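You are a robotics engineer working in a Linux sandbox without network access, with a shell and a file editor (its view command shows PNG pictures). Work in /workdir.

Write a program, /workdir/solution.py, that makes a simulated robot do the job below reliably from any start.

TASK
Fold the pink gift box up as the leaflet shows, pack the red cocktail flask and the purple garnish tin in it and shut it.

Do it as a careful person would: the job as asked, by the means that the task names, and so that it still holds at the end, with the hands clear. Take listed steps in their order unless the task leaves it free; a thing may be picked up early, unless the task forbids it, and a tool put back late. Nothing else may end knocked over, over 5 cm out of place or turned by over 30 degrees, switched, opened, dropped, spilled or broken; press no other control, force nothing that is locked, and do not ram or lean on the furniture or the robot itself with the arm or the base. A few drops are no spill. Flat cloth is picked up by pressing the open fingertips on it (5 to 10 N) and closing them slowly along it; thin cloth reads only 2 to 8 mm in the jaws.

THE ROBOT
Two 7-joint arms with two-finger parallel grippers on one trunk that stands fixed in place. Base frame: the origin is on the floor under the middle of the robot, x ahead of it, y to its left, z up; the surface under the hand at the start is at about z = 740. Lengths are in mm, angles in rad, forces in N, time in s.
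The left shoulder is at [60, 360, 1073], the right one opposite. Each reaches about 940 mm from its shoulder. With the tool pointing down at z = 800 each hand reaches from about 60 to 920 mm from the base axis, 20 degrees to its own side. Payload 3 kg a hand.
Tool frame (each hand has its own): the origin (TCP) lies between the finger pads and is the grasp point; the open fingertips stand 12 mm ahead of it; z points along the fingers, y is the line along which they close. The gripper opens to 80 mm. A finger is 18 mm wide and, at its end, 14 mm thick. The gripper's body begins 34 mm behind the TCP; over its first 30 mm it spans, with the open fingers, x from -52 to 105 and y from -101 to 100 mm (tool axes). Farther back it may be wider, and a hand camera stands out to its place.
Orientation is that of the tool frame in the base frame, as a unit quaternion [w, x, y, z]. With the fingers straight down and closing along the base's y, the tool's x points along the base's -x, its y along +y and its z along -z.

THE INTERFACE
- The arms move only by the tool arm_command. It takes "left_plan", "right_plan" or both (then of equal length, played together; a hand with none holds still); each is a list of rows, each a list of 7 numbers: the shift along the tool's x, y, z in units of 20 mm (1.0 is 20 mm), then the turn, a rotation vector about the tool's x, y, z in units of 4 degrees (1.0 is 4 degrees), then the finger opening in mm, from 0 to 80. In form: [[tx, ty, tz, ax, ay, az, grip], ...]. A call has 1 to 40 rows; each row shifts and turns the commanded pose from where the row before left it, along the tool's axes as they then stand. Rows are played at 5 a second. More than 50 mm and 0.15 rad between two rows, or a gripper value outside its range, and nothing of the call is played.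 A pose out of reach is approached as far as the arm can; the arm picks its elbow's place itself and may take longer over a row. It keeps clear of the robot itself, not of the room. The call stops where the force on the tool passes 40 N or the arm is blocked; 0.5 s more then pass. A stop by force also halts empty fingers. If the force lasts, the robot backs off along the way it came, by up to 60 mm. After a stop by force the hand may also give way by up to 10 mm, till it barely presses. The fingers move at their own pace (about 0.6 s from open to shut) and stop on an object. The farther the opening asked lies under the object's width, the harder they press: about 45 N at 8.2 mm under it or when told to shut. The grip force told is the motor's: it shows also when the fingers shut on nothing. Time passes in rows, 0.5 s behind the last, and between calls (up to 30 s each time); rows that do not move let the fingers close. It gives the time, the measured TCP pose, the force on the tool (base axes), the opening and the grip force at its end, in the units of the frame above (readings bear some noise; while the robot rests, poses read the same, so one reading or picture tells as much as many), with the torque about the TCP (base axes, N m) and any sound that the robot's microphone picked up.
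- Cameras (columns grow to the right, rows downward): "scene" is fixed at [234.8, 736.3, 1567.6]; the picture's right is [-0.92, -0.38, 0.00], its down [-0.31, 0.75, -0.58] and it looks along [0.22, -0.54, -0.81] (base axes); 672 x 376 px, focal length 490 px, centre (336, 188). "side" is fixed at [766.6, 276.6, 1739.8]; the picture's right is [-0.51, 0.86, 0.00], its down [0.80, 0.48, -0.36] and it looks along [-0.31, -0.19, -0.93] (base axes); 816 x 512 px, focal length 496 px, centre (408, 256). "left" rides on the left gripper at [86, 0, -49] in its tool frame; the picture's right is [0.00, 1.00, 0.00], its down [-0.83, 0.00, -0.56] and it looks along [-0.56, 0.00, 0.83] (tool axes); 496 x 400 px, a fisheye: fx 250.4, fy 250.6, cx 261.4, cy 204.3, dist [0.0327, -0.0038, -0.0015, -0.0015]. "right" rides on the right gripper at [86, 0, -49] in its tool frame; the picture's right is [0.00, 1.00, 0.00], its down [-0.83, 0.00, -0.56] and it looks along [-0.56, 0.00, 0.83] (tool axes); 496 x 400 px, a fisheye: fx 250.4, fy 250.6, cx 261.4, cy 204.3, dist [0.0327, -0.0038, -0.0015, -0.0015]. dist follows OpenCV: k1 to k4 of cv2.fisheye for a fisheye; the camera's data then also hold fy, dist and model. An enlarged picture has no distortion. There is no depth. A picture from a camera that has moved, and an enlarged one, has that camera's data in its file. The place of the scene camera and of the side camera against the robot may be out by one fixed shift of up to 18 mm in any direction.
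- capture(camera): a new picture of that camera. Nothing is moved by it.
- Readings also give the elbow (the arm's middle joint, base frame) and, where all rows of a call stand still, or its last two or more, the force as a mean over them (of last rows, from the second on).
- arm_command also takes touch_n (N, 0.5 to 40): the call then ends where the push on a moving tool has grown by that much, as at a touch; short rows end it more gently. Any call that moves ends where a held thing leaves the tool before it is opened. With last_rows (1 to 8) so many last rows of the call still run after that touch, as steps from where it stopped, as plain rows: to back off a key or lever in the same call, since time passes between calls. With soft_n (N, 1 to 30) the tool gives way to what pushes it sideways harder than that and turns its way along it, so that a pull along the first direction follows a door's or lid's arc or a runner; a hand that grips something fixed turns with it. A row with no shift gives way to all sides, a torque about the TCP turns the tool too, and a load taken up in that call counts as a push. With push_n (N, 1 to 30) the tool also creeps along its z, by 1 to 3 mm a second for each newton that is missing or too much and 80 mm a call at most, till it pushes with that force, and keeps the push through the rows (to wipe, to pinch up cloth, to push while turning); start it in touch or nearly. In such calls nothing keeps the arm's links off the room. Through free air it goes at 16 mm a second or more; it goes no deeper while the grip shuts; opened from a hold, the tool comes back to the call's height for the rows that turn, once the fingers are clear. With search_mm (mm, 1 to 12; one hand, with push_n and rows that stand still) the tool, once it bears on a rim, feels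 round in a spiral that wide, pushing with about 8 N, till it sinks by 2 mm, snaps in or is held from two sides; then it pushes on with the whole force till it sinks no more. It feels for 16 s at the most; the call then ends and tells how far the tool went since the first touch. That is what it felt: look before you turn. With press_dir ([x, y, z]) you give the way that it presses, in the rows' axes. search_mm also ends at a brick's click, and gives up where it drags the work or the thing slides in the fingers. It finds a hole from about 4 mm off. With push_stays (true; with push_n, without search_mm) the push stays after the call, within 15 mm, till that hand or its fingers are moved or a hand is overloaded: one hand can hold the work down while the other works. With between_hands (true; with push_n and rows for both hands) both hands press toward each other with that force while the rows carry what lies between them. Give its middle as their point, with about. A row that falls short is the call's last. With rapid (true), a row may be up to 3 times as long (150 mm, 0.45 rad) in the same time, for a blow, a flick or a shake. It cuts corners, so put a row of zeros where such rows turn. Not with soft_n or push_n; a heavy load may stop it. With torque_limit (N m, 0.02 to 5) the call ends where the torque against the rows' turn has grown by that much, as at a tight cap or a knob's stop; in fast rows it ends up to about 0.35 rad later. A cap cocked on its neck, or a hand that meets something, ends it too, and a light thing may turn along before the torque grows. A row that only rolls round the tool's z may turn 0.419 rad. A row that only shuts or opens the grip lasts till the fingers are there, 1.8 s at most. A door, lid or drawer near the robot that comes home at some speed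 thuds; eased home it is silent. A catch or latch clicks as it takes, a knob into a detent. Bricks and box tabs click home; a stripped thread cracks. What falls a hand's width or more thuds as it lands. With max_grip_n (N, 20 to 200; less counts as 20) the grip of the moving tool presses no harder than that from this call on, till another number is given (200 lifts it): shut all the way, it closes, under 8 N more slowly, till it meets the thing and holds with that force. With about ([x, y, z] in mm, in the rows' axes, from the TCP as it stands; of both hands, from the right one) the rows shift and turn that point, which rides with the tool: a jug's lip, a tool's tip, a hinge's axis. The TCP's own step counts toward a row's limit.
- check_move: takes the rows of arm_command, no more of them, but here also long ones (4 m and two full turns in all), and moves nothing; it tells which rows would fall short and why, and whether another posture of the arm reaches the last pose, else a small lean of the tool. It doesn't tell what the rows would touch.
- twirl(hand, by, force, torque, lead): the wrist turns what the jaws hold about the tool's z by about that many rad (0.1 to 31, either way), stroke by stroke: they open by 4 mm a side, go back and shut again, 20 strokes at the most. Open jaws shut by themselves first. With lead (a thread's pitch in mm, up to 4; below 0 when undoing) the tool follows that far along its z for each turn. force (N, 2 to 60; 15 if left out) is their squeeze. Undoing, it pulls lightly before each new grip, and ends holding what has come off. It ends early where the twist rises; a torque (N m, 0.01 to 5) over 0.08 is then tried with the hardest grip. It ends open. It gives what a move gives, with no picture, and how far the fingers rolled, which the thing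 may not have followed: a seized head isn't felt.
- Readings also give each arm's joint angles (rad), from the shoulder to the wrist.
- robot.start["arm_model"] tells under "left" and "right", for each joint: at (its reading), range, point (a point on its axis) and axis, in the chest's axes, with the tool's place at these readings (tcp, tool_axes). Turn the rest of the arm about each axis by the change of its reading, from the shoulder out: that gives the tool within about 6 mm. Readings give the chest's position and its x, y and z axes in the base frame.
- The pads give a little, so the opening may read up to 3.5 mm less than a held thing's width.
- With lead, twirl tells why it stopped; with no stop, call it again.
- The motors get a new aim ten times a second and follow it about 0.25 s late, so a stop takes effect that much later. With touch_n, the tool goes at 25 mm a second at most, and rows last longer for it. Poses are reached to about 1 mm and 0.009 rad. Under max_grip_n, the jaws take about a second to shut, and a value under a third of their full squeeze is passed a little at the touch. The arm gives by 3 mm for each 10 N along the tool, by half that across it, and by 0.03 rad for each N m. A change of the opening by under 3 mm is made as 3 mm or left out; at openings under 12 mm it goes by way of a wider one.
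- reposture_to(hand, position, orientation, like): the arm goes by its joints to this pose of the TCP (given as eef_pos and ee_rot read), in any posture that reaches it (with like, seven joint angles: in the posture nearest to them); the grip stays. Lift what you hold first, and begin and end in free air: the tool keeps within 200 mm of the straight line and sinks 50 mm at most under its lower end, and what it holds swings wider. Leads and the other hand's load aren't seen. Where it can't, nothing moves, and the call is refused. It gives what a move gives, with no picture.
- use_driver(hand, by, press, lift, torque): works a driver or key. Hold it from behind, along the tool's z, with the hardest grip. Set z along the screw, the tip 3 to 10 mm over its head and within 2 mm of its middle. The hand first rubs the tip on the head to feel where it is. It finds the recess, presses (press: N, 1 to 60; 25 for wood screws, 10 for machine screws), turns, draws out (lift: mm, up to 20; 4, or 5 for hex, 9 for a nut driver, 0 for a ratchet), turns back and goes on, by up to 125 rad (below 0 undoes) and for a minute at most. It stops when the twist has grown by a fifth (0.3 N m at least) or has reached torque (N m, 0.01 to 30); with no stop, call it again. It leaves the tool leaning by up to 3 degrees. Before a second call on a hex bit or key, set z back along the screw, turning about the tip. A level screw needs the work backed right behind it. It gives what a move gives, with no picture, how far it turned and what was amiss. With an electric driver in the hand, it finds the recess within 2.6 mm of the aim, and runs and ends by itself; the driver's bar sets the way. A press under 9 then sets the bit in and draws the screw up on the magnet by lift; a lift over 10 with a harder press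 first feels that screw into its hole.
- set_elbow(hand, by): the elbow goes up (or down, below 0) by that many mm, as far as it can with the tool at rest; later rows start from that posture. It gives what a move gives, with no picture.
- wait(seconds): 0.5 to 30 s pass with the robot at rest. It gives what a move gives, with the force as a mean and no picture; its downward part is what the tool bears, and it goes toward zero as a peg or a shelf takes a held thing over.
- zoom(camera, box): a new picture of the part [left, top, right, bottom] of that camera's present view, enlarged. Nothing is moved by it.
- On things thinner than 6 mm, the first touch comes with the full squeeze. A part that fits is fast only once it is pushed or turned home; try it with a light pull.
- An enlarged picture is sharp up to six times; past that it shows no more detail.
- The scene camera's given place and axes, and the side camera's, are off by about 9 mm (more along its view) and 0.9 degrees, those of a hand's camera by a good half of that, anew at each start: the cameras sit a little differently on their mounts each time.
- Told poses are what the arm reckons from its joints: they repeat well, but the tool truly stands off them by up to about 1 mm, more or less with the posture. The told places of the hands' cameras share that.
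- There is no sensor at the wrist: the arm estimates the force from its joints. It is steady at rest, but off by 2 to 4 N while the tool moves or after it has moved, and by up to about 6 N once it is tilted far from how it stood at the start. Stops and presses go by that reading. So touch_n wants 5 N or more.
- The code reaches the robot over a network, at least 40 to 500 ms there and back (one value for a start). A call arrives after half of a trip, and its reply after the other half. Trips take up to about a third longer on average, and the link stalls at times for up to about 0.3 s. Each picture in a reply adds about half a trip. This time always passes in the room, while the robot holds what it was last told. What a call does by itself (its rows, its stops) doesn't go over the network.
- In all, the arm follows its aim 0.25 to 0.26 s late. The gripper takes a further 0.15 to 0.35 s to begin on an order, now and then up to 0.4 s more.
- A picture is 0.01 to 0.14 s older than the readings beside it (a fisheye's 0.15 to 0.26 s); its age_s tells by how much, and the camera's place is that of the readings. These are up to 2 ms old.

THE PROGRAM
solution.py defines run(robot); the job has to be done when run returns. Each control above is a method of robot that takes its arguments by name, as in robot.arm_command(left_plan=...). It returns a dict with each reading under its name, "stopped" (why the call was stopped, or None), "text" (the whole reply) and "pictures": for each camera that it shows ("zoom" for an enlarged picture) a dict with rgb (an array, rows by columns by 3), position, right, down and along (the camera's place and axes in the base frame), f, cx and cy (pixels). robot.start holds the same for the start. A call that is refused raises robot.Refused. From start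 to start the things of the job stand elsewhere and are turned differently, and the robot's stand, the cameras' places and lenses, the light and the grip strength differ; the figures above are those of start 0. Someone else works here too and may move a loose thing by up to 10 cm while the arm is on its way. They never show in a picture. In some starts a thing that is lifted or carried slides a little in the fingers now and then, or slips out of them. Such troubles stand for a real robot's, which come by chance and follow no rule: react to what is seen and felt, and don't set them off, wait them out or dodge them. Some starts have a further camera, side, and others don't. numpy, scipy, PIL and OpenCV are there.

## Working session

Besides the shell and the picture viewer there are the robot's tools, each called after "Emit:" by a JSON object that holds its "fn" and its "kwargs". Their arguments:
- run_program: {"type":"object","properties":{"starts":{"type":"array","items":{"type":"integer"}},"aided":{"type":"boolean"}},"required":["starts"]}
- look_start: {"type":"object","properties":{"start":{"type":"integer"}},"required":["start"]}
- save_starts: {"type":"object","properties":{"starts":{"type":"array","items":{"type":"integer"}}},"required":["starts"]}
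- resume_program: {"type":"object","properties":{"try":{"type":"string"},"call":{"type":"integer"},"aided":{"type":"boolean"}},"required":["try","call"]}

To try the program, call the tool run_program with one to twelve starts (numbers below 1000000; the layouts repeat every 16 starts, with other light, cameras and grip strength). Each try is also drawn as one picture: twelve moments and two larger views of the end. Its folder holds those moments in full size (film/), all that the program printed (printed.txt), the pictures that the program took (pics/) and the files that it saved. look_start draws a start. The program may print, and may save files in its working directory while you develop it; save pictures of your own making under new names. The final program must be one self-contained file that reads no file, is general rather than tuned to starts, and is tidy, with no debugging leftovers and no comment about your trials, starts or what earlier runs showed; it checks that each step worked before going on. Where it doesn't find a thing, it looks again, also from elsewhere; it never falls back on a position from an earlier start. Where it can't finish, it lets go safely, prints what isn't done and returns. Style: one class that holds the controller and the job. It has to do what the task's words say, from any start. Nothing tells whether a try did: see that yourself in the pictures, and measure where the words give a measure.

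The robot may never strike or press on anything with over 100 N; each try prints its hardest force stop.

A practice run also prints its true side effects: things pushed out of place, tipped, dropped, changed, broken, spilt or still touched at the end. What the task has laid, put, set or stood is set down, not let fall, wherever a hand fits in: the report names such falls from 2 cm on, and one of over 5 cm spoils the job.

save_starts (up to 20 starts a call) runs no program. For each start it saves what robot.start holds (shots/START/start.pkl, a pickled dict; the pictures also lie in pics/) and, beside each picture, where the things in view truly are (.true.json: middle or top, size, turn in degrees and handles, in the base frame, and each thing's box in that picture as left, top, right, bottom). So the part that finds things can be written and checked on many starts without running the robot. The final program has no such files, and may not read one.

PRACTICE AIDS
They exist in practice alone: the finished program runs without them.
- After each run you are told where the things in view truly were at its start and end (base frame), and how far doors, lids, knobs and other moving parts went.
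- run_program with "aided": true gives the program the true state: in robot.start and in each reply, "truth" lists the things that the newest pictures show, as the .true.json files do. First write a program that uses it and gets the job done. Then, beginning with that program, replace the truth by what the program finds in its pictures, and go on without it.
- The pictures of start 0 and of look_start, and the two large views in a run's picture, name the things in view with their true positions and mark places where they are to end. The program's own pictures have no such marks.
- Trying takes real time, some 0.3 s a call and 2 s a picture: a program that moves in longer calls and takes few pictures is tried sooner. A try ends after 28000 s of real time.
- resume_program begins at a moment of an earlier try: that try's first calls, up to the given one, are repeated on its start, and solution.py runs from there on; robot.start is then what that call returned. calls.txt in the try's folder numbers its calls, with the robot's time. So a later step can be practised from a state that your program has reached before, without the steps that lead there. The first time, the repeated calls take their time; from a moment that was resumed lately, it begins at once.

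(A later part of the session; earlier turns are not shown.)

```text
truly, at the end (base frame, mm): pink gift box middle [558.0, 196.0, 741.0], turned -177.0 degrees; red cocktail flask middle [555.0, 217.0, 752.0], turned 92.0 degrees; pink gift box inside top [558.0, 195.0, 743.0], turned -177.0 degrees; purple garnish tin middle [558.0, 158.0, 751.0], turned 164.0 degrees; red oak chip tin middle [545.0, 620.0, 763.0], turned -90.0 degrees; pink gift box wall top middle [554.0, 275.0, 795.0], turned to 89.5 degrees (shut 90.0, open 0.0); pink gift box right front ear middle [507.0, 272.0, 768.0], turned to 89.6 degrees (shut 90.0, open 0.0); pink gift box front wall middle [554.0, 278.0, 768.0], turned to 89.5 degrees (shut 90.0, open 0.0); blue almond dish middle [650.0, 615.0, 754.0], turned -90.0 degrees; oak smoker top middle [542.0, 713.0, 759.0], turned -90.0 degrees; pink gift box lid flap middle [554.0, 266.0, 776.0], turned to 88.4 degrees (shut 90.0, open 0.0); pink gift box inner wall middle [554.0, 271.0, 768.0], turned to 89.7 degrees (shut 90.0, open 0.0); pink gift box left front ear middle [601.0, 277.0, 768.0], turned to 89.6 degrees (shut 90.0, open 0.0); small whisky glass middle [650.0, 697.0, 780.0], turned -90.0 degrees; pink gift box right back ear middle [515.0, 116.0, 768.0], turned to 89.5 degrees (shut 90.0, open 0.0); pink gift box right lid wing middle [487.0, 189.0, 776.0], turned to 91.6 degrees (shut 90.0, open 0.0)
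truly, parts that move: pink gift box right side turns from 90 (shut) to 0 (open) degrees: -0 at the start, -0 to 126.6 on the way, 90.1 at the end; pink gift box right front ear turns from 90 (shut) to 0 (open) degrees: -0 at the start, -0 to 136.7 on the way, 89.6 at the end; pink gift box front wall turns from 90 (shut) to 0 (open) degrees: -0 at the start, -1.3 to 90.5 on the way, 89.5 at the end; pink gift box right back ear turns from 90 (shut) to 0 (open) degrees: 0 at the start, 0 to 139.5 on the way, 89.5 at the end; pink gift box back wall turns from 90 (shut) to 0 (open) degrees: -0 at the start, -2.3 to 90.5 on the way, 87.5 at the end; pink gift box wall top turns from 90 (shut) to 0 (open) degrees: -0 at the start, -0.2 to 98.1 on the way, 89.5 at the end; pink gift box left side turns from 90 (shut) to 0 (open) degrees: -0 at the start, -0 to 130.4 on the way, 89.2 at the end; pink gift box inner wall turns from 90 (shut) to 0 (open) degrees: -0 at the start, -0.1 to 111 on the way, 89.7 at the end
The box is folded, packed and shut.

start 150: the program ran to its end; ended at 1180 s after 635 calls; force stops 0; side effects: none; picture: runs/084_start150/film.png
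truly, at the start (base frame, mm): pink gift box middle [531.0, 234.0, 741.0], turned 163.0 degrees; red cocktail flask middle [584.0, -161.0, 749.0], turned 16.0 degrees; pink gift box inside top [531.0, 232.0, 743.0], turned 163.0 degrees; purple garnish tin middle [465.0, -153.0, 748.0], turned -42.0 degrees; pink gift box wall top middle [572.0, 366.0, 741.0], turned to -0.0 degrees (shut 90.0, open 0.0); pink gift box front wall middle [563.0, 337.0, 741.0], turned to -0.0 degrees (shut 90.0, open 0.0); pink gift box inner wall middle [581.0, 394.0, 741.0], turned to -0.0 degrees (shut 90.0, open 0.0); pink gift box left front ear middle [661.0, 306.0, 741.0], turned to -0.0 degrees (shut 90.0, open 0.0); pink gift box right front ear middle [464.0, 367.0, 741.0], turned to -0.0 degrees (shut 90.0, open 0.0); pink gift box left side middle [630.0, 203.0, 741.0], turned to -0.0 degrees (shut 90.0, open 0.0); pink gift box right side middle [432.0, 264.0, 741.0], turned to -0.0 degrees (shut 90.0, open 0.0); leaflet middle [841.0, 479.0, 873.0], turned -90.0 degrees; pink gift box back wall middle [499.0, 130.0, 741.0], turned to -0.0 degrees (shut 90.0, open 0.0); pink gift box left back ear middle [598.0, 101.0, 741.0], turned to 0.0 degrees (shut 90.0, open 0.0); pink gift box right back ear middle [401.0, 161.0, 741.0], turned to 0.0 degrees (shut 90.0, open 0.0); pink gift box left lid wing middle [556.0, 1.0, 741.0], turned to 0.0 degrees (shut 90.0, open 0.0)
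truly, at the end (base frame, mm): pink gift box middle [502.0, 180.0, 741.0], turned 179.0 degrees; red cocktail flask middle [501.0, 200.0, 752.0], turned -91.0 degrees; pink gift box inside top [502.0, 179.0, 743.0], turned 179.0 degrees; purple garnish tin middle [499.0, 140.0, 751.0], turned -133.0 degrees; pink gift box wall top middle [503.0, 259.0, 794.0], turned to 90.9 degrees (shut 90.0, open 0.0); pink gift box right front ear middle [456.0, 259.0, 768.0], turned to 89.6 degrees (shut 90.0, open 0.0); pink gift box front wall middle [503.0, 262.0, 768.0], turned to 89.5 degrees (shut 90.0, open 0.0); pink gift box lid flap middle [503.0, 251.0, 775.0], turned to 88.2 degrees (shut 90.0, open 0.0); pink gift box inner wall middle [503.0, 255.0, 768.0], turned to 88.3 degrees (shut 90.0, open 0.0); pink gift box left front ear middle [550.0, 258.0, 768.0], turned to 89.6 degrees (shut 90.0, open 0.0); pink gift box right back ear middle [453.0, 103.0, 768.0], turned to 89.5 degrees (shut 90.0, open 0.0); pink gift box back wall middle [501.0, 98.0, 768.0], turned to 87.6 degrees (shut 90.0, open 0.0); red oak chip tin middle [495.0, 770.0, 763.0], turned -90.0 degrees; pink gift box left back ear middle [548.0, 101.0, 768.0], turned to 89.4 degrees (shut 90.0, open 0.0); pink gift box lid middle [502.0, 173.0, 796.0], turned to 91.4 degrees (shut 90.0, open 0.0); blue almond dish middle [600.0, 765.0, 754.0], turned -90.0 degrees
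truly, parts that move: pink gift box wall top turns from 90 (shut) to 0 (open) degrees: -0 at the start, -0.5 to 97.2 on the way, 90.9 at the end; pink gift box front wall turns from 90 (shut) to 0 (open) degrees: -0 at the start, -2.5 to 90.5 on the way, 89.5 at the end; pink gift box inner wall turns from 90 (shut) to 0 (open) degrees: -0 at the start, -0.4 to 102.2 on the way, 88.3 at the end; pink gift box left front ear turns from 90 (shut) to 0 (open) degrees: -0 at the start, -0 to 140.9 on the way, 89.6 at the end; pink gift box right front ear turns from 90 (shut) to 0 (open) degrees: -0 at the start, -0 to 141.3 on the way, 89.6 at the end; pink gift box left side turns from 90 (shut) to 0 (open) degrees: -0 at the start, -0 to 133.5 on the way, 89.3 at the end; pink gift box right side turns from 90 (shut) to 0 (open) degrees: -0 at the start, -0 to 126.9 on the way, 89.9 at the end; pink gift box back wall turns from 90 (shut) to 0 (open) degrees: -0 at the start, -2.2 to 90.5 on the way, 87.6 at the end
The box is folded, packed and shut.

start 151: the program ran to its end; ended at 164 s after 146 calls; force stops 0; side effects: none; picture: runs/084_start151/film.png
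truly, at the start (base frame, mm): pink gift box middle [638.0, 234.0, 741.0], turned 161.0 degrees; red cocktail flask middle [784.0, -68.0, 749.0], turned -30.0 degrees; pink gift box inside top [638.0, 232.0, 743.0], turned 161.0 degrees; purple garnish tin middle [594.0, -173.0, 748.0], turned -81.0 degrees; pink gift box right front ear middle [575.0, 368.0, 741.0], turned to -0.0 degrees (shut 90.0, open 0.0); pink gift box lid flap middle [540.0, -60.0, 741.0], turned to 0.0 degrees (shut 90.0, open 0.0); pink gift box right side middle [540.0, 266.0, 741.0], turned to -0.0 degrees (shut 90.0, open 0.0); pink gift box front wall middle [673.0, 336.0, 741.0], turned to -0.0 degrees (shut 90.0, open 0.0); pink gift box wall top middle [682.0, 365.0, 741.0], turned to -0.0 degrees (shut 90.0, open 0.0); pink gift box inner wall middle [691.0, 393.0, 741.0], turned to -0.0 degrees (shut 90.0, open 0.0); pink gift box lid middle [571.0, 33.0, 741.0], turned to -0.0 degrees (shut 90.0, open 0.0); pink gift box left lid wing middle [657.0, 1.0, 741.0], turned to 0.0 degrees (shut 90.0, open 0.0); pink gift box right back ear middle [506.0, 164.0, 741.0], turned to 0.0 degrees (shut 90.0, open 0.0); pink gift box right lid wing middle [482.0, 59.0, 741.0], turned to 0.0 degrees (shut 90.0, open 0.0); pink gift box left front ear middle [770.0, 303.0, 741.0], turned to -0.0 degrees (shut 90.0, open 0.0); pink gift box back wall middle [604.0, 131.0, 741.0], turned to -0.0 degrees (shut 90.0, open 0.0)
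truly, at the end (base frame, mm): pink gift box middle [638.0, 234.0, 741.0], turned 161.0 degrees; red cocktail flask middle [784.0, -68.0, 749.0], turned -30.0 degrees; pink gift box inside top [638.0, 232.0, 743.0], turned 161.0 degrees; purple garnish tin middle [751.0, -176.0, 748.0], turned -81.0 degrees; pink gift box lid flap middle [540.0, -60.0, 741.0], turned to 0.0 degrees (shut 90.0, open 0.0); pink gift box right front ear middle [575.0, 368.0, 741.0], turned to -0.0 degrees (shut 90.0, open 0.0); pink gift box right lid wing middle [482.0, 59.0, 741.0], turned to 0.0 degrees (shut 90.0, open 0.0); pink gift box lid middle [571.0, 33.0, 741.0], turned to -0.0 degrees (shut 90.0, open 0.0); pink gift box right side middle [540.0, 266.0, 741.0], turned to -0.0 degrees (shut 90.0, open 0.0); pink gift box inner wall middle [691.0, 393.0, 741.0], turned to -0.0 degrees (shut 90.0, open 0.0); pink gift box wall top middle [682.0, 365.0, 741.0], turned to -0.0 degrees (shut 90.0, open 0.0); pink gift box front wall middle [673.0, 336.0, 741.0], turned to -0.0 degrees (shut 90.0, open 0.0); pink gift box left lid wing middle [657.0, 1.0, 741.0], turned to 0.0 degrees (shut 90.0, open 0.0); red oak chip tin middle [595.0, 820.0, 763.0], turned -90.0 degrees
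truly, parts that move: pink gift box right front ear turns from 90 (shut) to 0 (open) degrees: -0 at the start, -0 to -0 on the way, -0 at the end; pink gift box lid flap turns from 90 (shut) to 0 (open) degrees: 0 at the start, 0 to 0 on the way, 0 at the end; pink gift box right side turns from 90 (shut) to 0 (open) degrees: -0 at the start, -0 to -0 on the way, -0 at the end; pink gift box front wall turns from 90 (shut) to 0 (open) degrees: -0 at the start, -0 to -0 on the way, -0 at the end; pink gift box wall top turns from 90 (shut) to 0 (open) degrees: -0 at the start, -0 to -0 on the way, -0 at the end; pink gift box inner wall turns from 90 (shut) to 0 (open) degrees: -0 at the start, -0 to -0 on the way, -0 at the end; pink gift box lid turns from 90 (shut) to 0 (open) degrees: -0 at the start, -0 to -0 on the way, -0 at the end; pink gift box left lid wing turns from 90 (shut) to 0 (open) degrees: 0 at the start, 0 to 0 on the way, 0 at the end
make room: the flask is still in the way
make room: the flask is still in the way
make room: the flask is still in the way
make room: the flask is still in the way
make room: the flask is still in the way
make room: the flask is still in the way
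make room: the flask is still in the way
Stopped: could not make room. Not done: finding the things, the sides, the ears, the front wall, the back wall and the lid, packing, shutting the box.

start 152: the program ran to its end; ended at 1086 s after 645 calls; force stops 0; side effects: none; picture: runs/084_start152/film.png
truly, at the start (base frame, mm): pink gift box middle [571.0, 160.0, 741.0], turned -150.0 degrees; red cocktail flask middle [535.0, -191.0, 749.0], turned -138.0 degrees; pink gift box inside top [572.0, 158.0, 743.0], turned -150.0 degrees; purple garnish tin middle [853.0, -189.0, 748.0], turned 52.0 degrees; pink gift box left front ear middle [606.0, 305.0, 741.0], turned to -0.0 degrees (shut 90.0, open 0.0); pink gift box right lid wing middle [599.0, -72.0, 741.0], turned to 0.0 degrees (shut 90.0, open 0.0); pink gift box front wall middle [516.0, 253.0, 741.0], turned to -0.0 degrees (shut 90.0, open 0.0); pink gift box wall top middle [501.0, 279.0, 741.0], turned to -0.0 degrees (shut 90.0, open 0.0); pink gift box lid flap middle [727.0, -107.0, 741.0], turned to 0.0 degrees (shut 90.0, open 0.0); pink gift box inner wall middle [486.0, 305.0, 741.0], turned to -0.0 degrees (shut 90.0, open 0.0); pink gift box left side middle [660.0, 212.0, 741.0], turned to -0.0 degrees (shut 90.0, open 0.0); pink gift box right front ear middle [428.0, 201.0, 741.0], turned to -0.0 degrees (shut 90.0, open 0.0); pink gift box lid middle [677.0, -22.0, 741.0], turned to 0.0 degrees (shut 90.0, open 0.0); leaflet middle [824.0, 422.0, 873.0], turned -82.0 degrees; pink gift box right side middle [482.0, 108.0, 741.0], turned to -0.0 degrees (shut 90.0, open 0.0); pink gift box left back ear middle [714.0, 119.0, 741.0], turned to 0.0 degrees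 (shut 90.0, open 0.0)
truly, at the end (base frame, mm): pink gift box middle [499.0, 189.0, 741.0], turned -176.0 degrees; red cocktail flask middle [497.0, 210.0, 752.0], turned -86.0 degrees; pink gift box inside top [500.0, 188.0, 743.0], turned -176.0 degrees; purple garnish tin middle [501.0, 149.0, 751.0], turned -34.0 degrees; pink gift box wall top middle [493.0, 268.0, 795.0], turned to 90.4 degrees (shut 90.0, open 0.0); pink gift box front wall middle [493.0, 271.0, 768.0], turned to 89.5 degrees (shut 90.0, open 0.0); pink gift box right front ear middle [446.0, 264.0, 768.0], turned to 89.6 degrees (shut 90.0, open 0.0); pink gift box inner wall middle [494.0, 264.0, 768.0], turned to 88.8 degrees (shut 90.0, open 0.0); pink gift box lid flap middle [494.0, 259.0, 772.0], turned to 87.0 degrees (shut 90.0, open 0.0); pink gift box left front ear middle [541.0, 271.0, 768.0], turned to 89.6 degrees (shut 90.0, open 0.0); red oak chip tin middle [495.0, 770.0, 763.0], turned -90.0 degrees; pink gift box right back ear middle [458.0, 107.0, 768.0], turned to 89.5 degrees (shut 90.0, open 0.0); pink gift box back wall middle [506.0, 107.0, 768.0], turned to 87.6 degrees (shut 90.0, open 0.0); pink gift box lid middle [500.0, 182.0, 794.0], turned to 92.7 degrees (shut 90.0, open 0.0); pink gift box left back ear middle [553.0, 115.0, 768.0], turned to 89.5 degrees (shut 90.0, open 0.0); blue almond dish middle [600.0, 765.0, 754.0], turned -90.0 degrees
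truly, parts that move: pink gift box left front ear turns from 90 (shut) to 0 (open) degrees: -0 at the start, -0 to 140.3 on the way, 89.6 at the end; pink gift box right lid wing turns from 90 (shut) to 0 (open) degrees: 0 at the start, -0.1 to 152.4 on the way, 89.7 at the end; pink gift box front wall turns from 90 (shut) to 0 (open) degrees: -0 at the start, -1.2 to 90.5 on the way, 89.5 at the end; pink gift box wall top turns from 90 (shut) to 0 (open) degrees: -0 at the start, -0.1 to 97.3 on the way, 90.4 at the end; pink gift box lid flap turns from 90 (shut) to 0 (open) degrees: 0 at the start, 0 to 112.1 on the way, 87 at the end; pink gift box inner wall turns from 90 (shut) to 0 (open) degrees: -0 at the start, -0.1 to 102.5 on the way, 88.8 at the end; pink gift box left side turns from 90 (shut) to 0 (open) degrees: -0 at the start, -0 to 133.2 on the way, 89.3 at the end; pink gift box right front ear turns from 90 (shut) to 0 (open) degrees: -0 at the start, -0 to 138.5 on the way, 89.6 at the end
The box is folded, packed and shut.

start 153: the program ran to its end; ended at 940 s after 519 calls; force stops 0; side effects: none; picture: runs/084_start153/film.png
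truly, at the start (base frame, mm): pink gift box middle [596.0, 134.0, 741.0], turned 168.0 degrees; red cocktail flask middle [683.0, -238.0, 749.0], turned 111.0 degrees; pink gift box inside top [596.0, 132.0, 743.0], turned 168.0 degrees; purple garnish tin middle [574.0, -295.0, 748.0], turned -170.0 degrees; pink gift box inner wall middle [632.0, 298.0, 741.0], turned to -0.0 degrees (shut 90.0, open 0.0); pink gift box wall top middle [625.0, 269.0, 741.0], turned to -0.0 degrees (shut 90.0, open 0.0); pink gift box front wall middle [619.0, 240.0, 741.0], turned to -0.0 degrees (shut 90.0, open 0.0); pink gift box left front ear middle [719.0, 217.0, 741.0], turned to -0.0 degrees (shut 90.0, open 0.0); pink gift box right front ear middle [518.0, 261.0, 741.0], turned to -0.0 degrees (shut 90.0, open 0.0); leaflet middle [880.0, 310.0, 873.0], turned -88.0 degrees; pink gift box left side middle [697.0, 112.0, 741.0], turned to -0.0 degrees (shut 90.0, open 0.0); pink gift box lid flap middle [530.0, -168.0, 741.0], turned to 0.0 degrees (shut 90.0, open 0.0); pink gift box right side middle [495.0, 156.0, 741.0], turned to -0.0 degrees (shut 90.0, open 0.0); pink gift box lid middle [551.0, -72.0, 741.0], turned to -0.0 degrees (shut 90.0, open 0.0); pink gift box left lid wing middle [641.0, -95.0, 741.0], turned to 0.0 degrees (shut 90.0, open 0.0); pink gift box back wall middle [573.0, 28.0, 741.0], turned to -0.0 degrees (shut 90.0, open 0.0)
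truly, at the end (base frame, mm): pink gift box middle [554.0, 198.0, 741.0], turned -178.0 degrees; red cocktail flask middle [549.0, 217.0, 752.0], turned 92.0 degrees; pink gift box inside top [554.0, 196.0, 743.0], turned -178.0 degrees; purple garnish tin middle [555.0, 159.0, 751.0], turned 101.0 degrees; red oak chip tin middle [545.0, 670.0, 763.0], turned -90.0 degrees; pink gift box wall top middle [551.0, 276.0, 795.0], turned to 90.0 degrees (shut 90.0, open 0.0); pink gift box right front ear middle [503.0, 274.0, 768.0], turned to 89.6 degrees (shut 90.0, open 0.0); pink gift box front wall middle [551.0, 279.0, 768.0], turned to 89.5 degrees (shut 90.0, open 0.0); pink gift box lid flap middle [551.0, 268.0, 774.0], turned to 87.9 degrees (shut 90.0, open 0.0); pink gift box inner wall middle [551.0, 272.0, 768.0], turned to 89.3 degrees (shut 90.0, open 0.0); pink gift box left front ear middle [598.0, 278.0, 768.0], turned to 89.6 degrees (shut 90.0, open 0.0); blue almond dish middle [650.0, 665.0, 754.0], turned -90.0 degrees; oak smoker top middle [542.0, 763.0, 759.0], turned -90.0 degrees; pink gift box right back ear middle [510.0, 117.0, 768.0], turned to 89.5 degrees (shut 90.0, open 0.0); pink gift box lid middle [554.0, 191.0, 795.0], turned to 91.7 degrees (shut 90.0, open 0.0); pink gift box right lid wing middle [483.0, 191.0, 775.0], turned to 90.9 degrees (shut 90.0, open 0.0)
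truly, parts that move: pink gift box inner wall turns from 90 (shut) to 0 (open) degrees: -0 at the start, -0.2 to 110.7 on the way, 89.3 at the end; pink gift box wall top turns from 90 (shut) to 0 (open) degrees: -0 at the start, -0.3 to 97.7 on the way, 90 at the end; pink gift box front wall turns from 90 (shut) to 0 (open) degrees: -0 at the start, -1.6 to 90.5 on the way, 89.5 at the end; pink gift box left front ear turns from 90 (shut) to 0 (open) degrees: -0 at the start, -0 to 141 on the way, 89.6 at the end; pink gift box right front ear turns from 90 (shut) to 0 (open) degrees: -0 at the start, -0 to 136.2 on the way, 89.6 at the end; pink gift box left side turns from 90 (shut) to 0 (open) degrees: -0 at the start, -0 to 132 on the way, 89.2 at the end; pink gift box lid flap turns from 90 (shut) to 0 (open) degrees: 0 at the start, 0 to 111.2 on the way, 87.9 at the end; pink gift box right side turns from 90 (shut) to 0 (open) degrees: -0 at the start, -0 to 126.8 on the way, 89.6 at the end
The box is folded, packed and shut.

start 154: the program ran to its end; ended at 1021 s after 549 calls; force stops 0; side effects: none; picture: runs/084_start154/film.png
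truly, at the start (base frame, mm): pink gift box middle [651.0, 149.0, 741.0], turned -165.0 degrees; red cocktail flask middle [637.0, -246.0, 749.0], turned -106.0 degrees; pink gift box inside top [651.0, 147.0, 743.0], turned -165.0 degrees; purple garnish tin middle [806.0, -267.0, 748.0], turned 112.0 degrees; pink gift box right front ear middle [524.0, 226.0, 741.0], turned to -0.0 degrees (shut 90.0, open 0.0); pink gift box right side middle [551.0, 122.0, 741.0], turned to -0.0 degrees (shut 90.0, open 0.0); pink gift box front wall middle [623.0, 253.0, 741.0], turned to -0.0 degrees (shut 90.0, open 0.0); pink gift box wall top middle [615.0, 282.0, 741.0], turned to -0.0 degrees (shut 90.0, open 0.0); pink gift box inner wall middle [607.0, 311.0, 741.0], turned to -0.0 degrees (shut 90.0, open 0.0); pink gift box right back ear middle [579.0, 18.0, 741.0], turned to 0.0 degrees (shut 90.0, open 0.0); pink gift box back wall middle [679.0, 44.0, 741.0], turned to -0.0 degrees (shut 90.0, open 0.0); pink gift box left front ear middle [723.0, 279.0, 741.0], turned to -0.0 degrees (shut 90.0, open 0.0); pink gift box lid flap middle [731.0, -150.0, 741.0], turned to 0.0 degrees (shut 90.0, open 0.0); pink gift box left side middle [751.0, 176.0, 741.0], turned to -0.0 degrees (shut 90.0, open 0.0); pink gift box right lid wing middle [617.0, -82.0, 741.0], turned to 0.0 degrees (shut 90.0, open 0.0); pink gift box lid middle [706.0, -55.0, 741.0], turned to 0.0 degrees (shut 90.0, open 0.0)
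truly, at the end (base frame, mm): pink gift box middle [549.0, 198.0, 741.0], turned -177.0 degrees; red cocktail flask middle [544.0, 217.0, 752.0], turned -87.0 degrees; pink gift box inside top [549.0, 196.0, 743.0], turned -177.0 degrees; purple garnish tin middle [548.0, 156.0, 751.0], turned 25.0 degrees; pink gift box wall top middle [545.0, 277.0, 794.0], turned to 91.6 degrees (shut 90.0, open 0.0); pink gift box right front ear middle [498.0, 274.0, 768.0], turned to 89.6 degrees (shut 90.0, open 0.0); pink gift box front wall middle [545.0, 280.0, 768.0], turned to 89.5 degrees (shut 90.0, open 0.0); red oak chip tin middle [545.0, 720.0, 763.0], turned -90.0 degrees; pink gift box lid flap middle [545.0, 268.0, 773.0], turned to 87.5 degrees (shut 90.0, open 0.0); pink gift box inner wall middle [545.0, 273.0, 768.0], turned to 87.6 degrees (shut 90.0, open 0.0); pink gift box left front ear middle [592.0, 279.0, 768.0], turned to 89.6 degrees (shut 90.0, open 0.0); pink gift box right back ear middle [505.0, 118.0, 768.0], turned to 89.5 degrees (shut 90.0, open 0.0); pink gift box lid middle [549.0, 191.0, 795.0], turned to 92.2 degrees (shut 90.0, open 0.0); pink gift box right lid wing middle [477.0, 191.0, 774.0], turned to 89.3 degrees (shut 90.0, open 0.0); pink gift box right side middle [472.0, 195.0, 768.0], turned to 90.0 degrees (shut 90.0, open 0.0); pink gift box back wall middle [552.0, 116.0, 768.0], turned to 87.6 degrees (shut 90.0, open 0.0)
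truly, parts that move: pink gift box right front ear turns from 90 (shut) to 0 (open) degrees: -0 at the start, -0 to 140 on the way, 89.6 at the end; pink gift box right side turns from 90 (shut) to 0 (open) degrees: -0 at the start, -0 to 126.7 on the way, 90 at the end; pink gift box front wall turns from 90 (shut) to 0 (open) degrees: -0 at the start, -2.2 to 90.6 on the way, 89.5 at the end; pink gift box wall top turns from 90 (shut) to 0 (open) degrees: -0 at the start, -0.6 to 97.4 on the way, 91.6 at the end; pink gift box inner wall turns from 90 (shut) to 0 (open) degrees: -0 at the start, -0.4 to 100.3 on the way, 87.6 at the end; pink gift box right back ear turns from 90 (shut) to 0 (open) degrees: 0 at the start, 0 to 138.5 on the way, 89.5 at the end; pink gift box back wall turns from 90 (shut) to 0 (open) degrees: -0 at the start, -2.2 to 90.5 on the way, 87.6 at the end; pink gift box left front ear turns from 90 (shut) to 0 (open) degrees: -0 at the start, -0 to 141.1 on the way, 89.6 at the end
The box is folded, packed and shut.

start 155: the program ran to its end; ended at 1131 s after 572 calls; force stops 0; side effects: none; picture: runs/084_start155/film.png
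truly, at the start (base frame, mm): pink gift box middle [550.0, 108.0, 741.0], turned -167.0 degrees; red cocktail flask middle [515.0, -356.0, 749.0], turned -43.0 degrees; pink gift box inside top [551.0, 107.0, 743.0], turned -167.0 degrees; purple garnish tin middle [734.0, -229.0, 748.0], turned 35.0 degrees; pink gift box right lid wing middle [510.0, -122.0, 741.0], turned to 0.0 degrees (shut 90.0, open 0.0); pink gift box lid flap middle [621.0, -193.0, 741.0], turned to 0.0 degrees (shut 90.0, open 0.0); pink gift box front wall middle [526.0, 214.0, 741.0], turned to -0.0 degrees (shut 90.0, open 0.0); pink gift box right front ear middle [425.0, 189.0, 741.0], turned to -0.0 degrees (shut 90.0, open 0.0); pink gift box wall top middle [519.0, 243.0, 741.0], turned to -0.0 degrees (shut 90.0, open 0.0); pink gift box right side middle [450.0, 85.0, 741.0], turned to -0.0 degrees (shut 90.0, open 0.0); pink gift box inner wall middle [512.0, 272.0, 741.0], turned to -0.0 degrees (shut 90.0, open 0.0); pink gift box lid middle [599.0, -97.0, 741.0], turned to 0.0 degrees (shut 90.0, open 0.0); pink gift box left front ear middle [626.0, 237.0, 741.0], turned to -0.0 degrees (shut 90.0, open 0.0); pink gift box left side middle [651.0, 132.0, 741.0], turned to -0.0 degrees (shut 90.0, open 0.0); pink gift box right back ear middle [475.0, -20.0, 741.0], turned to 0.0 degrees (shut 90.0, open 0.0); pink gift box back wall middle [575.0, 3.0, 741.0], turned to -0.0 degrees (shut 90.0, open 0.0)
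truly, at the end (base frame, mm): pink gift box middle [500.0, 186.0, 741.0], turned -178.0 degrees; red cocktail flask middle [496.0, 205.0, 752.0], turned -88.0 degrees; pink gift box inside top [500.0, 184.0, 743.0], turned -178.0 degrees; purple garnish tin middle [501.0, 150.0, 751.0], turned -53.0 degrees; red oak chip tin middle [495.0, 620.0, 763.0], turned -90.0 degrees; blue almond dish middle [600.0, 615.0, 754.0], turned -90.0 degrees; pink gift box wall top middle [497.0, 264.0, 794.0], turned to 91.7 degrees (shut 90.0, open 0.0); oak smoker top middle [492.0, 713.0, 759.0], turned -90.0 degrees; pink gift box front wall middle [497.0, 267.0, 768.0], turned to 89.5 degrees (shut 90.0, open 0.0); pink gift box right front ear middle [450.0, 262.0, 768.0], turned to 89.6 degrees (shut 90.0, open 0.0); pink gift box inner wall middle [497.0, 260.0, 768.0], turned to 87.6 degrees (shut 90.0, open 0.0); pink gift box lid flap middle [497.0, 256.0, 771.0], turned to 86.9 degrees (shut 90.0, open 0.0); small whisky glass middle [600.0, 697.0, 780.0], turned -90.0 degrees; pink gift box left front ear middle [544.0, 266.0, 768.0], turned to 89.6 degrees (shut 90.0, open 0.0); pink gift box right back ear middle [456.0, 105.0, 768.0], turned to 89.5 degrees (shut 90.0, open 0.0); pink gift box back wall middle [504.0, 103.0, 768.0], turned to 87.7 degrees (shut 90.0, open 0.0)
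truly, parts that move: pink gift box right lid wing turns from 90 (shut) to 0 (open) degrees: 0 at the start, -0.2 to 153.4 on the way, 90.5 at the end; pink gift box lid flap turns from 90 (shut) to 0 (open) degrees: 0 at the start, 0 to 116.1 on the way, 86.9 at the end; pink gift box front wall turns from 90 (shut) to 0 (open) degrees: -0 at the start, -1.9 to 90.5 on the way, 89.5 at the end; pink gift box right front ear turns from 90 (shut) to 0 (open) degrees: -0 at the start, -0 to 136.5 on the way, 89.6 at the end; pink gift box wall top turns from 90 (shut) to 0 (open) degrees: -0 at the start, -0.4 to 97.8 on the way, 91.7 at the end; pink gift box right side turns from 90 (shut) to 0 (open) degrees: -0 at the start, -0 to 127 on the way, 90.1 at the end; pink gift box inner wall turns from 90 (shut) to 0 (open) degrees: -0 at the start, -0.3 to 107.2 on the way, 87.6 at the end; pink gift box lid turns from 90 (shut) to 0 (open) degrees: 0 at the start, -1 to 92.9 on the way, 92.9 at the end
The box is folded, packed and shut.
```

View /workdir/runs/084_start151/film.png

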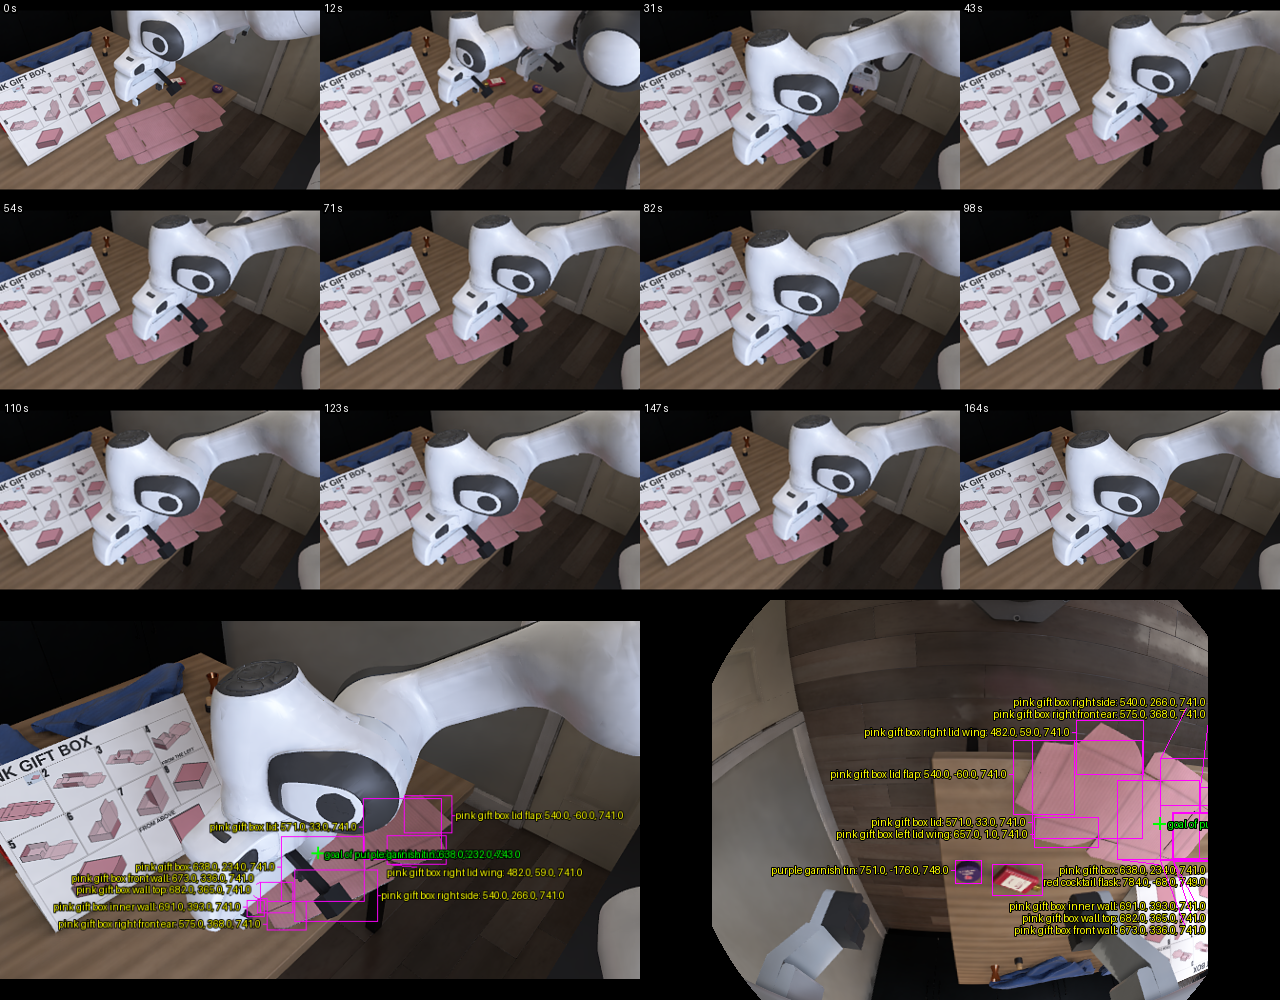

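```bash
cd /workdir
ls src; grep -n "def " solution.py | head -200; grep -n "still in the way" solution.py
```

```text
a2_init.py
a_head.py
b2_things.py
b_see.py
build.sh
c_move.py
d_hold.py
e_job.py
64:def rot(axis, degrees):
70:def unit(degrees):
75:def upright(heading):
80:def ramp(value, low, high):
85:def part(kind, sign):
90:def blank_panels():
95:    def both(half):
121:def outline_samples(panels, spacing=7.0):
143:    def spatial(first):
155:def read(image, pixels):
169:    def __init__(self, robot):
190:    def make_view(self, hand, picture):
217:    def unhidden(self, view):
230:    def camera(self, view, state=None):
235:    def project(self, view, points, state=None):
245:    def plan_view(self, view, key, height=0.0, cell=CELL):
253:    def panel_frames(state):
269:    def outline(self, state, lift=0.0):
274:    def render(self, view, state):
286:    def visible_edges(self, view, state):
302:    def agreement(self, views, state, grooves=False):
312:    def match_edges(self, view, state, span):
331:        def covered(offset):
362:    def refine(self, views, state, spread, spans=(9, 5, 3, 3)):
373:            def misfit(guess):
392:    def slide(self, views, state, steps=(12, 6, 3)):
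405:    def scan(self, views, state, names):
407:        def best(group, step):
411:        def merit(guess):
424:    def search_table(self, views, state):
444:    def find_table(self, views):
457:    def patches(self, view, name):
468:    def find_thing(self, views, name):
473:        def along(key, distances):
491:    def call(self, control, **arguments):
502:    def pose(self, hand):
507:    def force(self, hand):
510:    def width(self, hand):
513:    def tip_height(self, hand):
519:    def rows(self, hand, way, step, turn, gradual=False):
536:    def play(self, ways, step=40.0, turn=0.14, rest=0, gradual=False, **options):
557:    def move(self, hand, way, **options):
560:    def grip(self, hand, opening):
566:    def dwell(self, seconds):
569:    def feasible(self, *legs):
581:    def heading(hand, axes):
586:    def routes(self, hand, goal, opening, lowest=130.0):
591:        def raised(pose, extra=0.0):
594:        def aside(pose):
597:        def across(start, end):
606:    def straighten(self, hand):
623:    def elbow_at(self, hand, angle):
633:    def elbow_low(self, hand):
641:    def travel(self, hand, goal, opening=80.0, **options):
655:    def rise(self, hand, height):
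660:    def let_go(self, hand, opening=36.0, back=35.0, up=60.0):
669:    def release(self):
679:    def park(self, *hands):
689:    def facing(self):
694:    def axes(self):
698:    def at(self, u, v, z):
701:    def side(self, sv):
705:    def tool(self, point, azimuth, lean_u=0.0, lean_v=0.0, spot=(0, 0, TIP)):
713:    def on_tips(self, point, azimuth, lean):
718:    def along_u(self, u, z, lean, offset, v=0.0):
723:    def astride(self, u, azimuth, angle, radius, lean=0.0):
730:    def swung(pose, centre, axis, degrees):
735:    def pitched(self, pose, u, degrees):
741:    def capture(self, hand):
744:    def fit(self, views, state, panels=()):
758:    def observe(self, hand, *panels):
768:    def viewpoint(self, hand, end=False):
779:    def look(self, hand, *panels, end=False):
788:    def approach(self, hand, goal, opening):
794:    def overviews(self):
801:    def find_box(self, *panels):
814:    def find(self, name, hand='right'):
827:    def press(self, hand, spot, azimuth, lean, opening, level=2.8):
829:        def above(height):
849:    def pinch_side(self, hand, u, azimuth, radius=47.0, lean=0.0):
851:        def goal(back):
863:    def swing_side(self, hand, u, azimuth, first, last, radius=47.0, lean=0.0):
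869:    def clamp(self, hand, hold=None):
881:    def carry(self, hand, centre, goal, degrees, step=15.0):
893:    def rock(self, tipped):
910:    def square_up(self, shift=0.0):
912:        def askew():
940:    def turn_round(self):
959:    def fold(self, hand, name, crease, out, along, azimuth, length, opening, top, seconds, spread=None):
970:        def finger(which, distance, height, roll=0.0, lead=0.0):
976:        def bent(angle):
1001:    def prise(self, hand, finger, length, opening):
1025:    def first_holds(self):
1035:    def raise_near_side(self):
1047:    def raise_far_side(self):
1056:    def set_sides(self):
1073:    def fold_ear(self, name, su, sv):
1083:        def behind(angle, gap=0.0):
1100:    def raise_front(self):
1117:    def on_strip(self, rim, inner, radius, lean, gap=None):
1127:    def insist(action, *arguments, **options):
1134:    def squeeze(self, pose, step=4.0):
1137:    def bend_rim(self):
1151:    def catch_strip(self):
1158:    def lock_tabs(self):
1181:    def roll_front(self):
1197:    def raise_back(self):
1204:        def held(pitch):
1207:        def behind(angle, radius, slant=37):
1245:    def hold_lid(self, v, opening):
1257:    def crease_wing(self, sv):
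1268:    def crease_flap(self):
1274:    def seat_front(self):
1281:    def lid_slope(self):
1285:    def on_lid(self, slope, rear=None, lean=25.0):
1296:    def bring_lid_over(self):
1298:        def behind(slope, opening):
1325:    def lower_lid(self):
1337:    def tuck_flap(self):
1339:        def tip_at(u, z):
1342:        def on_flap(angle, radius, gap=0.0):
1358:    def shut_lid(self):
1376:    def footprint(name, middle, heading):
1387:    def room(self, name, points):
1393:    def hand_meets(hand, place, axes, box):
1404:    def hand_fits(self, hand, name, place, axes, box):
1409:    def grips(self, hand, name, middle, heading, box, lean=0, height=HIGH_GRIP):
1420:    def in_box(self, name):
1424:    def inside(self, name):
1428:    def at_station(self, folds):
1432:    def in_path(self, points, shift=0.0):
1439:    def leeway(self, name, middle, heading):
1446:    def handy(self, name, middle, heading):
1451:    def grasp(self, hand, name, leans=(0,), height=HIGH_GRIP, like=None):
1462:    def pick(self, hand, name, leans=(0,), height=HIGH_GRIP):
1483:    def haul(self, hand, name, goal, corners=()):
1485:        def free(place, axes):
1489:        def way_by(stops):
1506:    def put(self, hand, pose, opening):
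1520:    def lay_down(self, hand, name, place, axes):
1525:    def bring(self, hand, name, source, deliver):
1534:    def moved(self, name, pose, spot, turn):
1540:    def free_spots(self, hand, name, pose):
1551:        def suits(spot):
1565:    def set_aside(self, name):
1584:    def make_way(self, name):
1586:        def frees(shift):
1596:    def seek(self, name):
1606:    def slot(self, name, sign):
1618:    def pack(self, name):
1633:        def deliver():
1645:    def calibration_views(self):
1655:    def survey(self):
1674:    def choose_station(self):
1684:    def hindering(self):
1689:    def awkward(self):
1693:    def make_room(self):
1704:    def stand_clear(self):
1716:    def step(self, what, action, done=None, panels=(), tries=4):
1732:    def fold_step(self, what, action, least, *panels):
1736:    def prepare(self):
1744:    def fold_sides(self):
1750:    def fold_ears(self):
1756:    def fold_front(self):
1760:    def fold_back(self):
1771:    def pack_things(self):
1776:    def shut_box(self):
1780:    def run(self):
1799:def run(robot):
1702:            raise RuntimeError(f'the {self.hindering()[0]} is still in the way')
```

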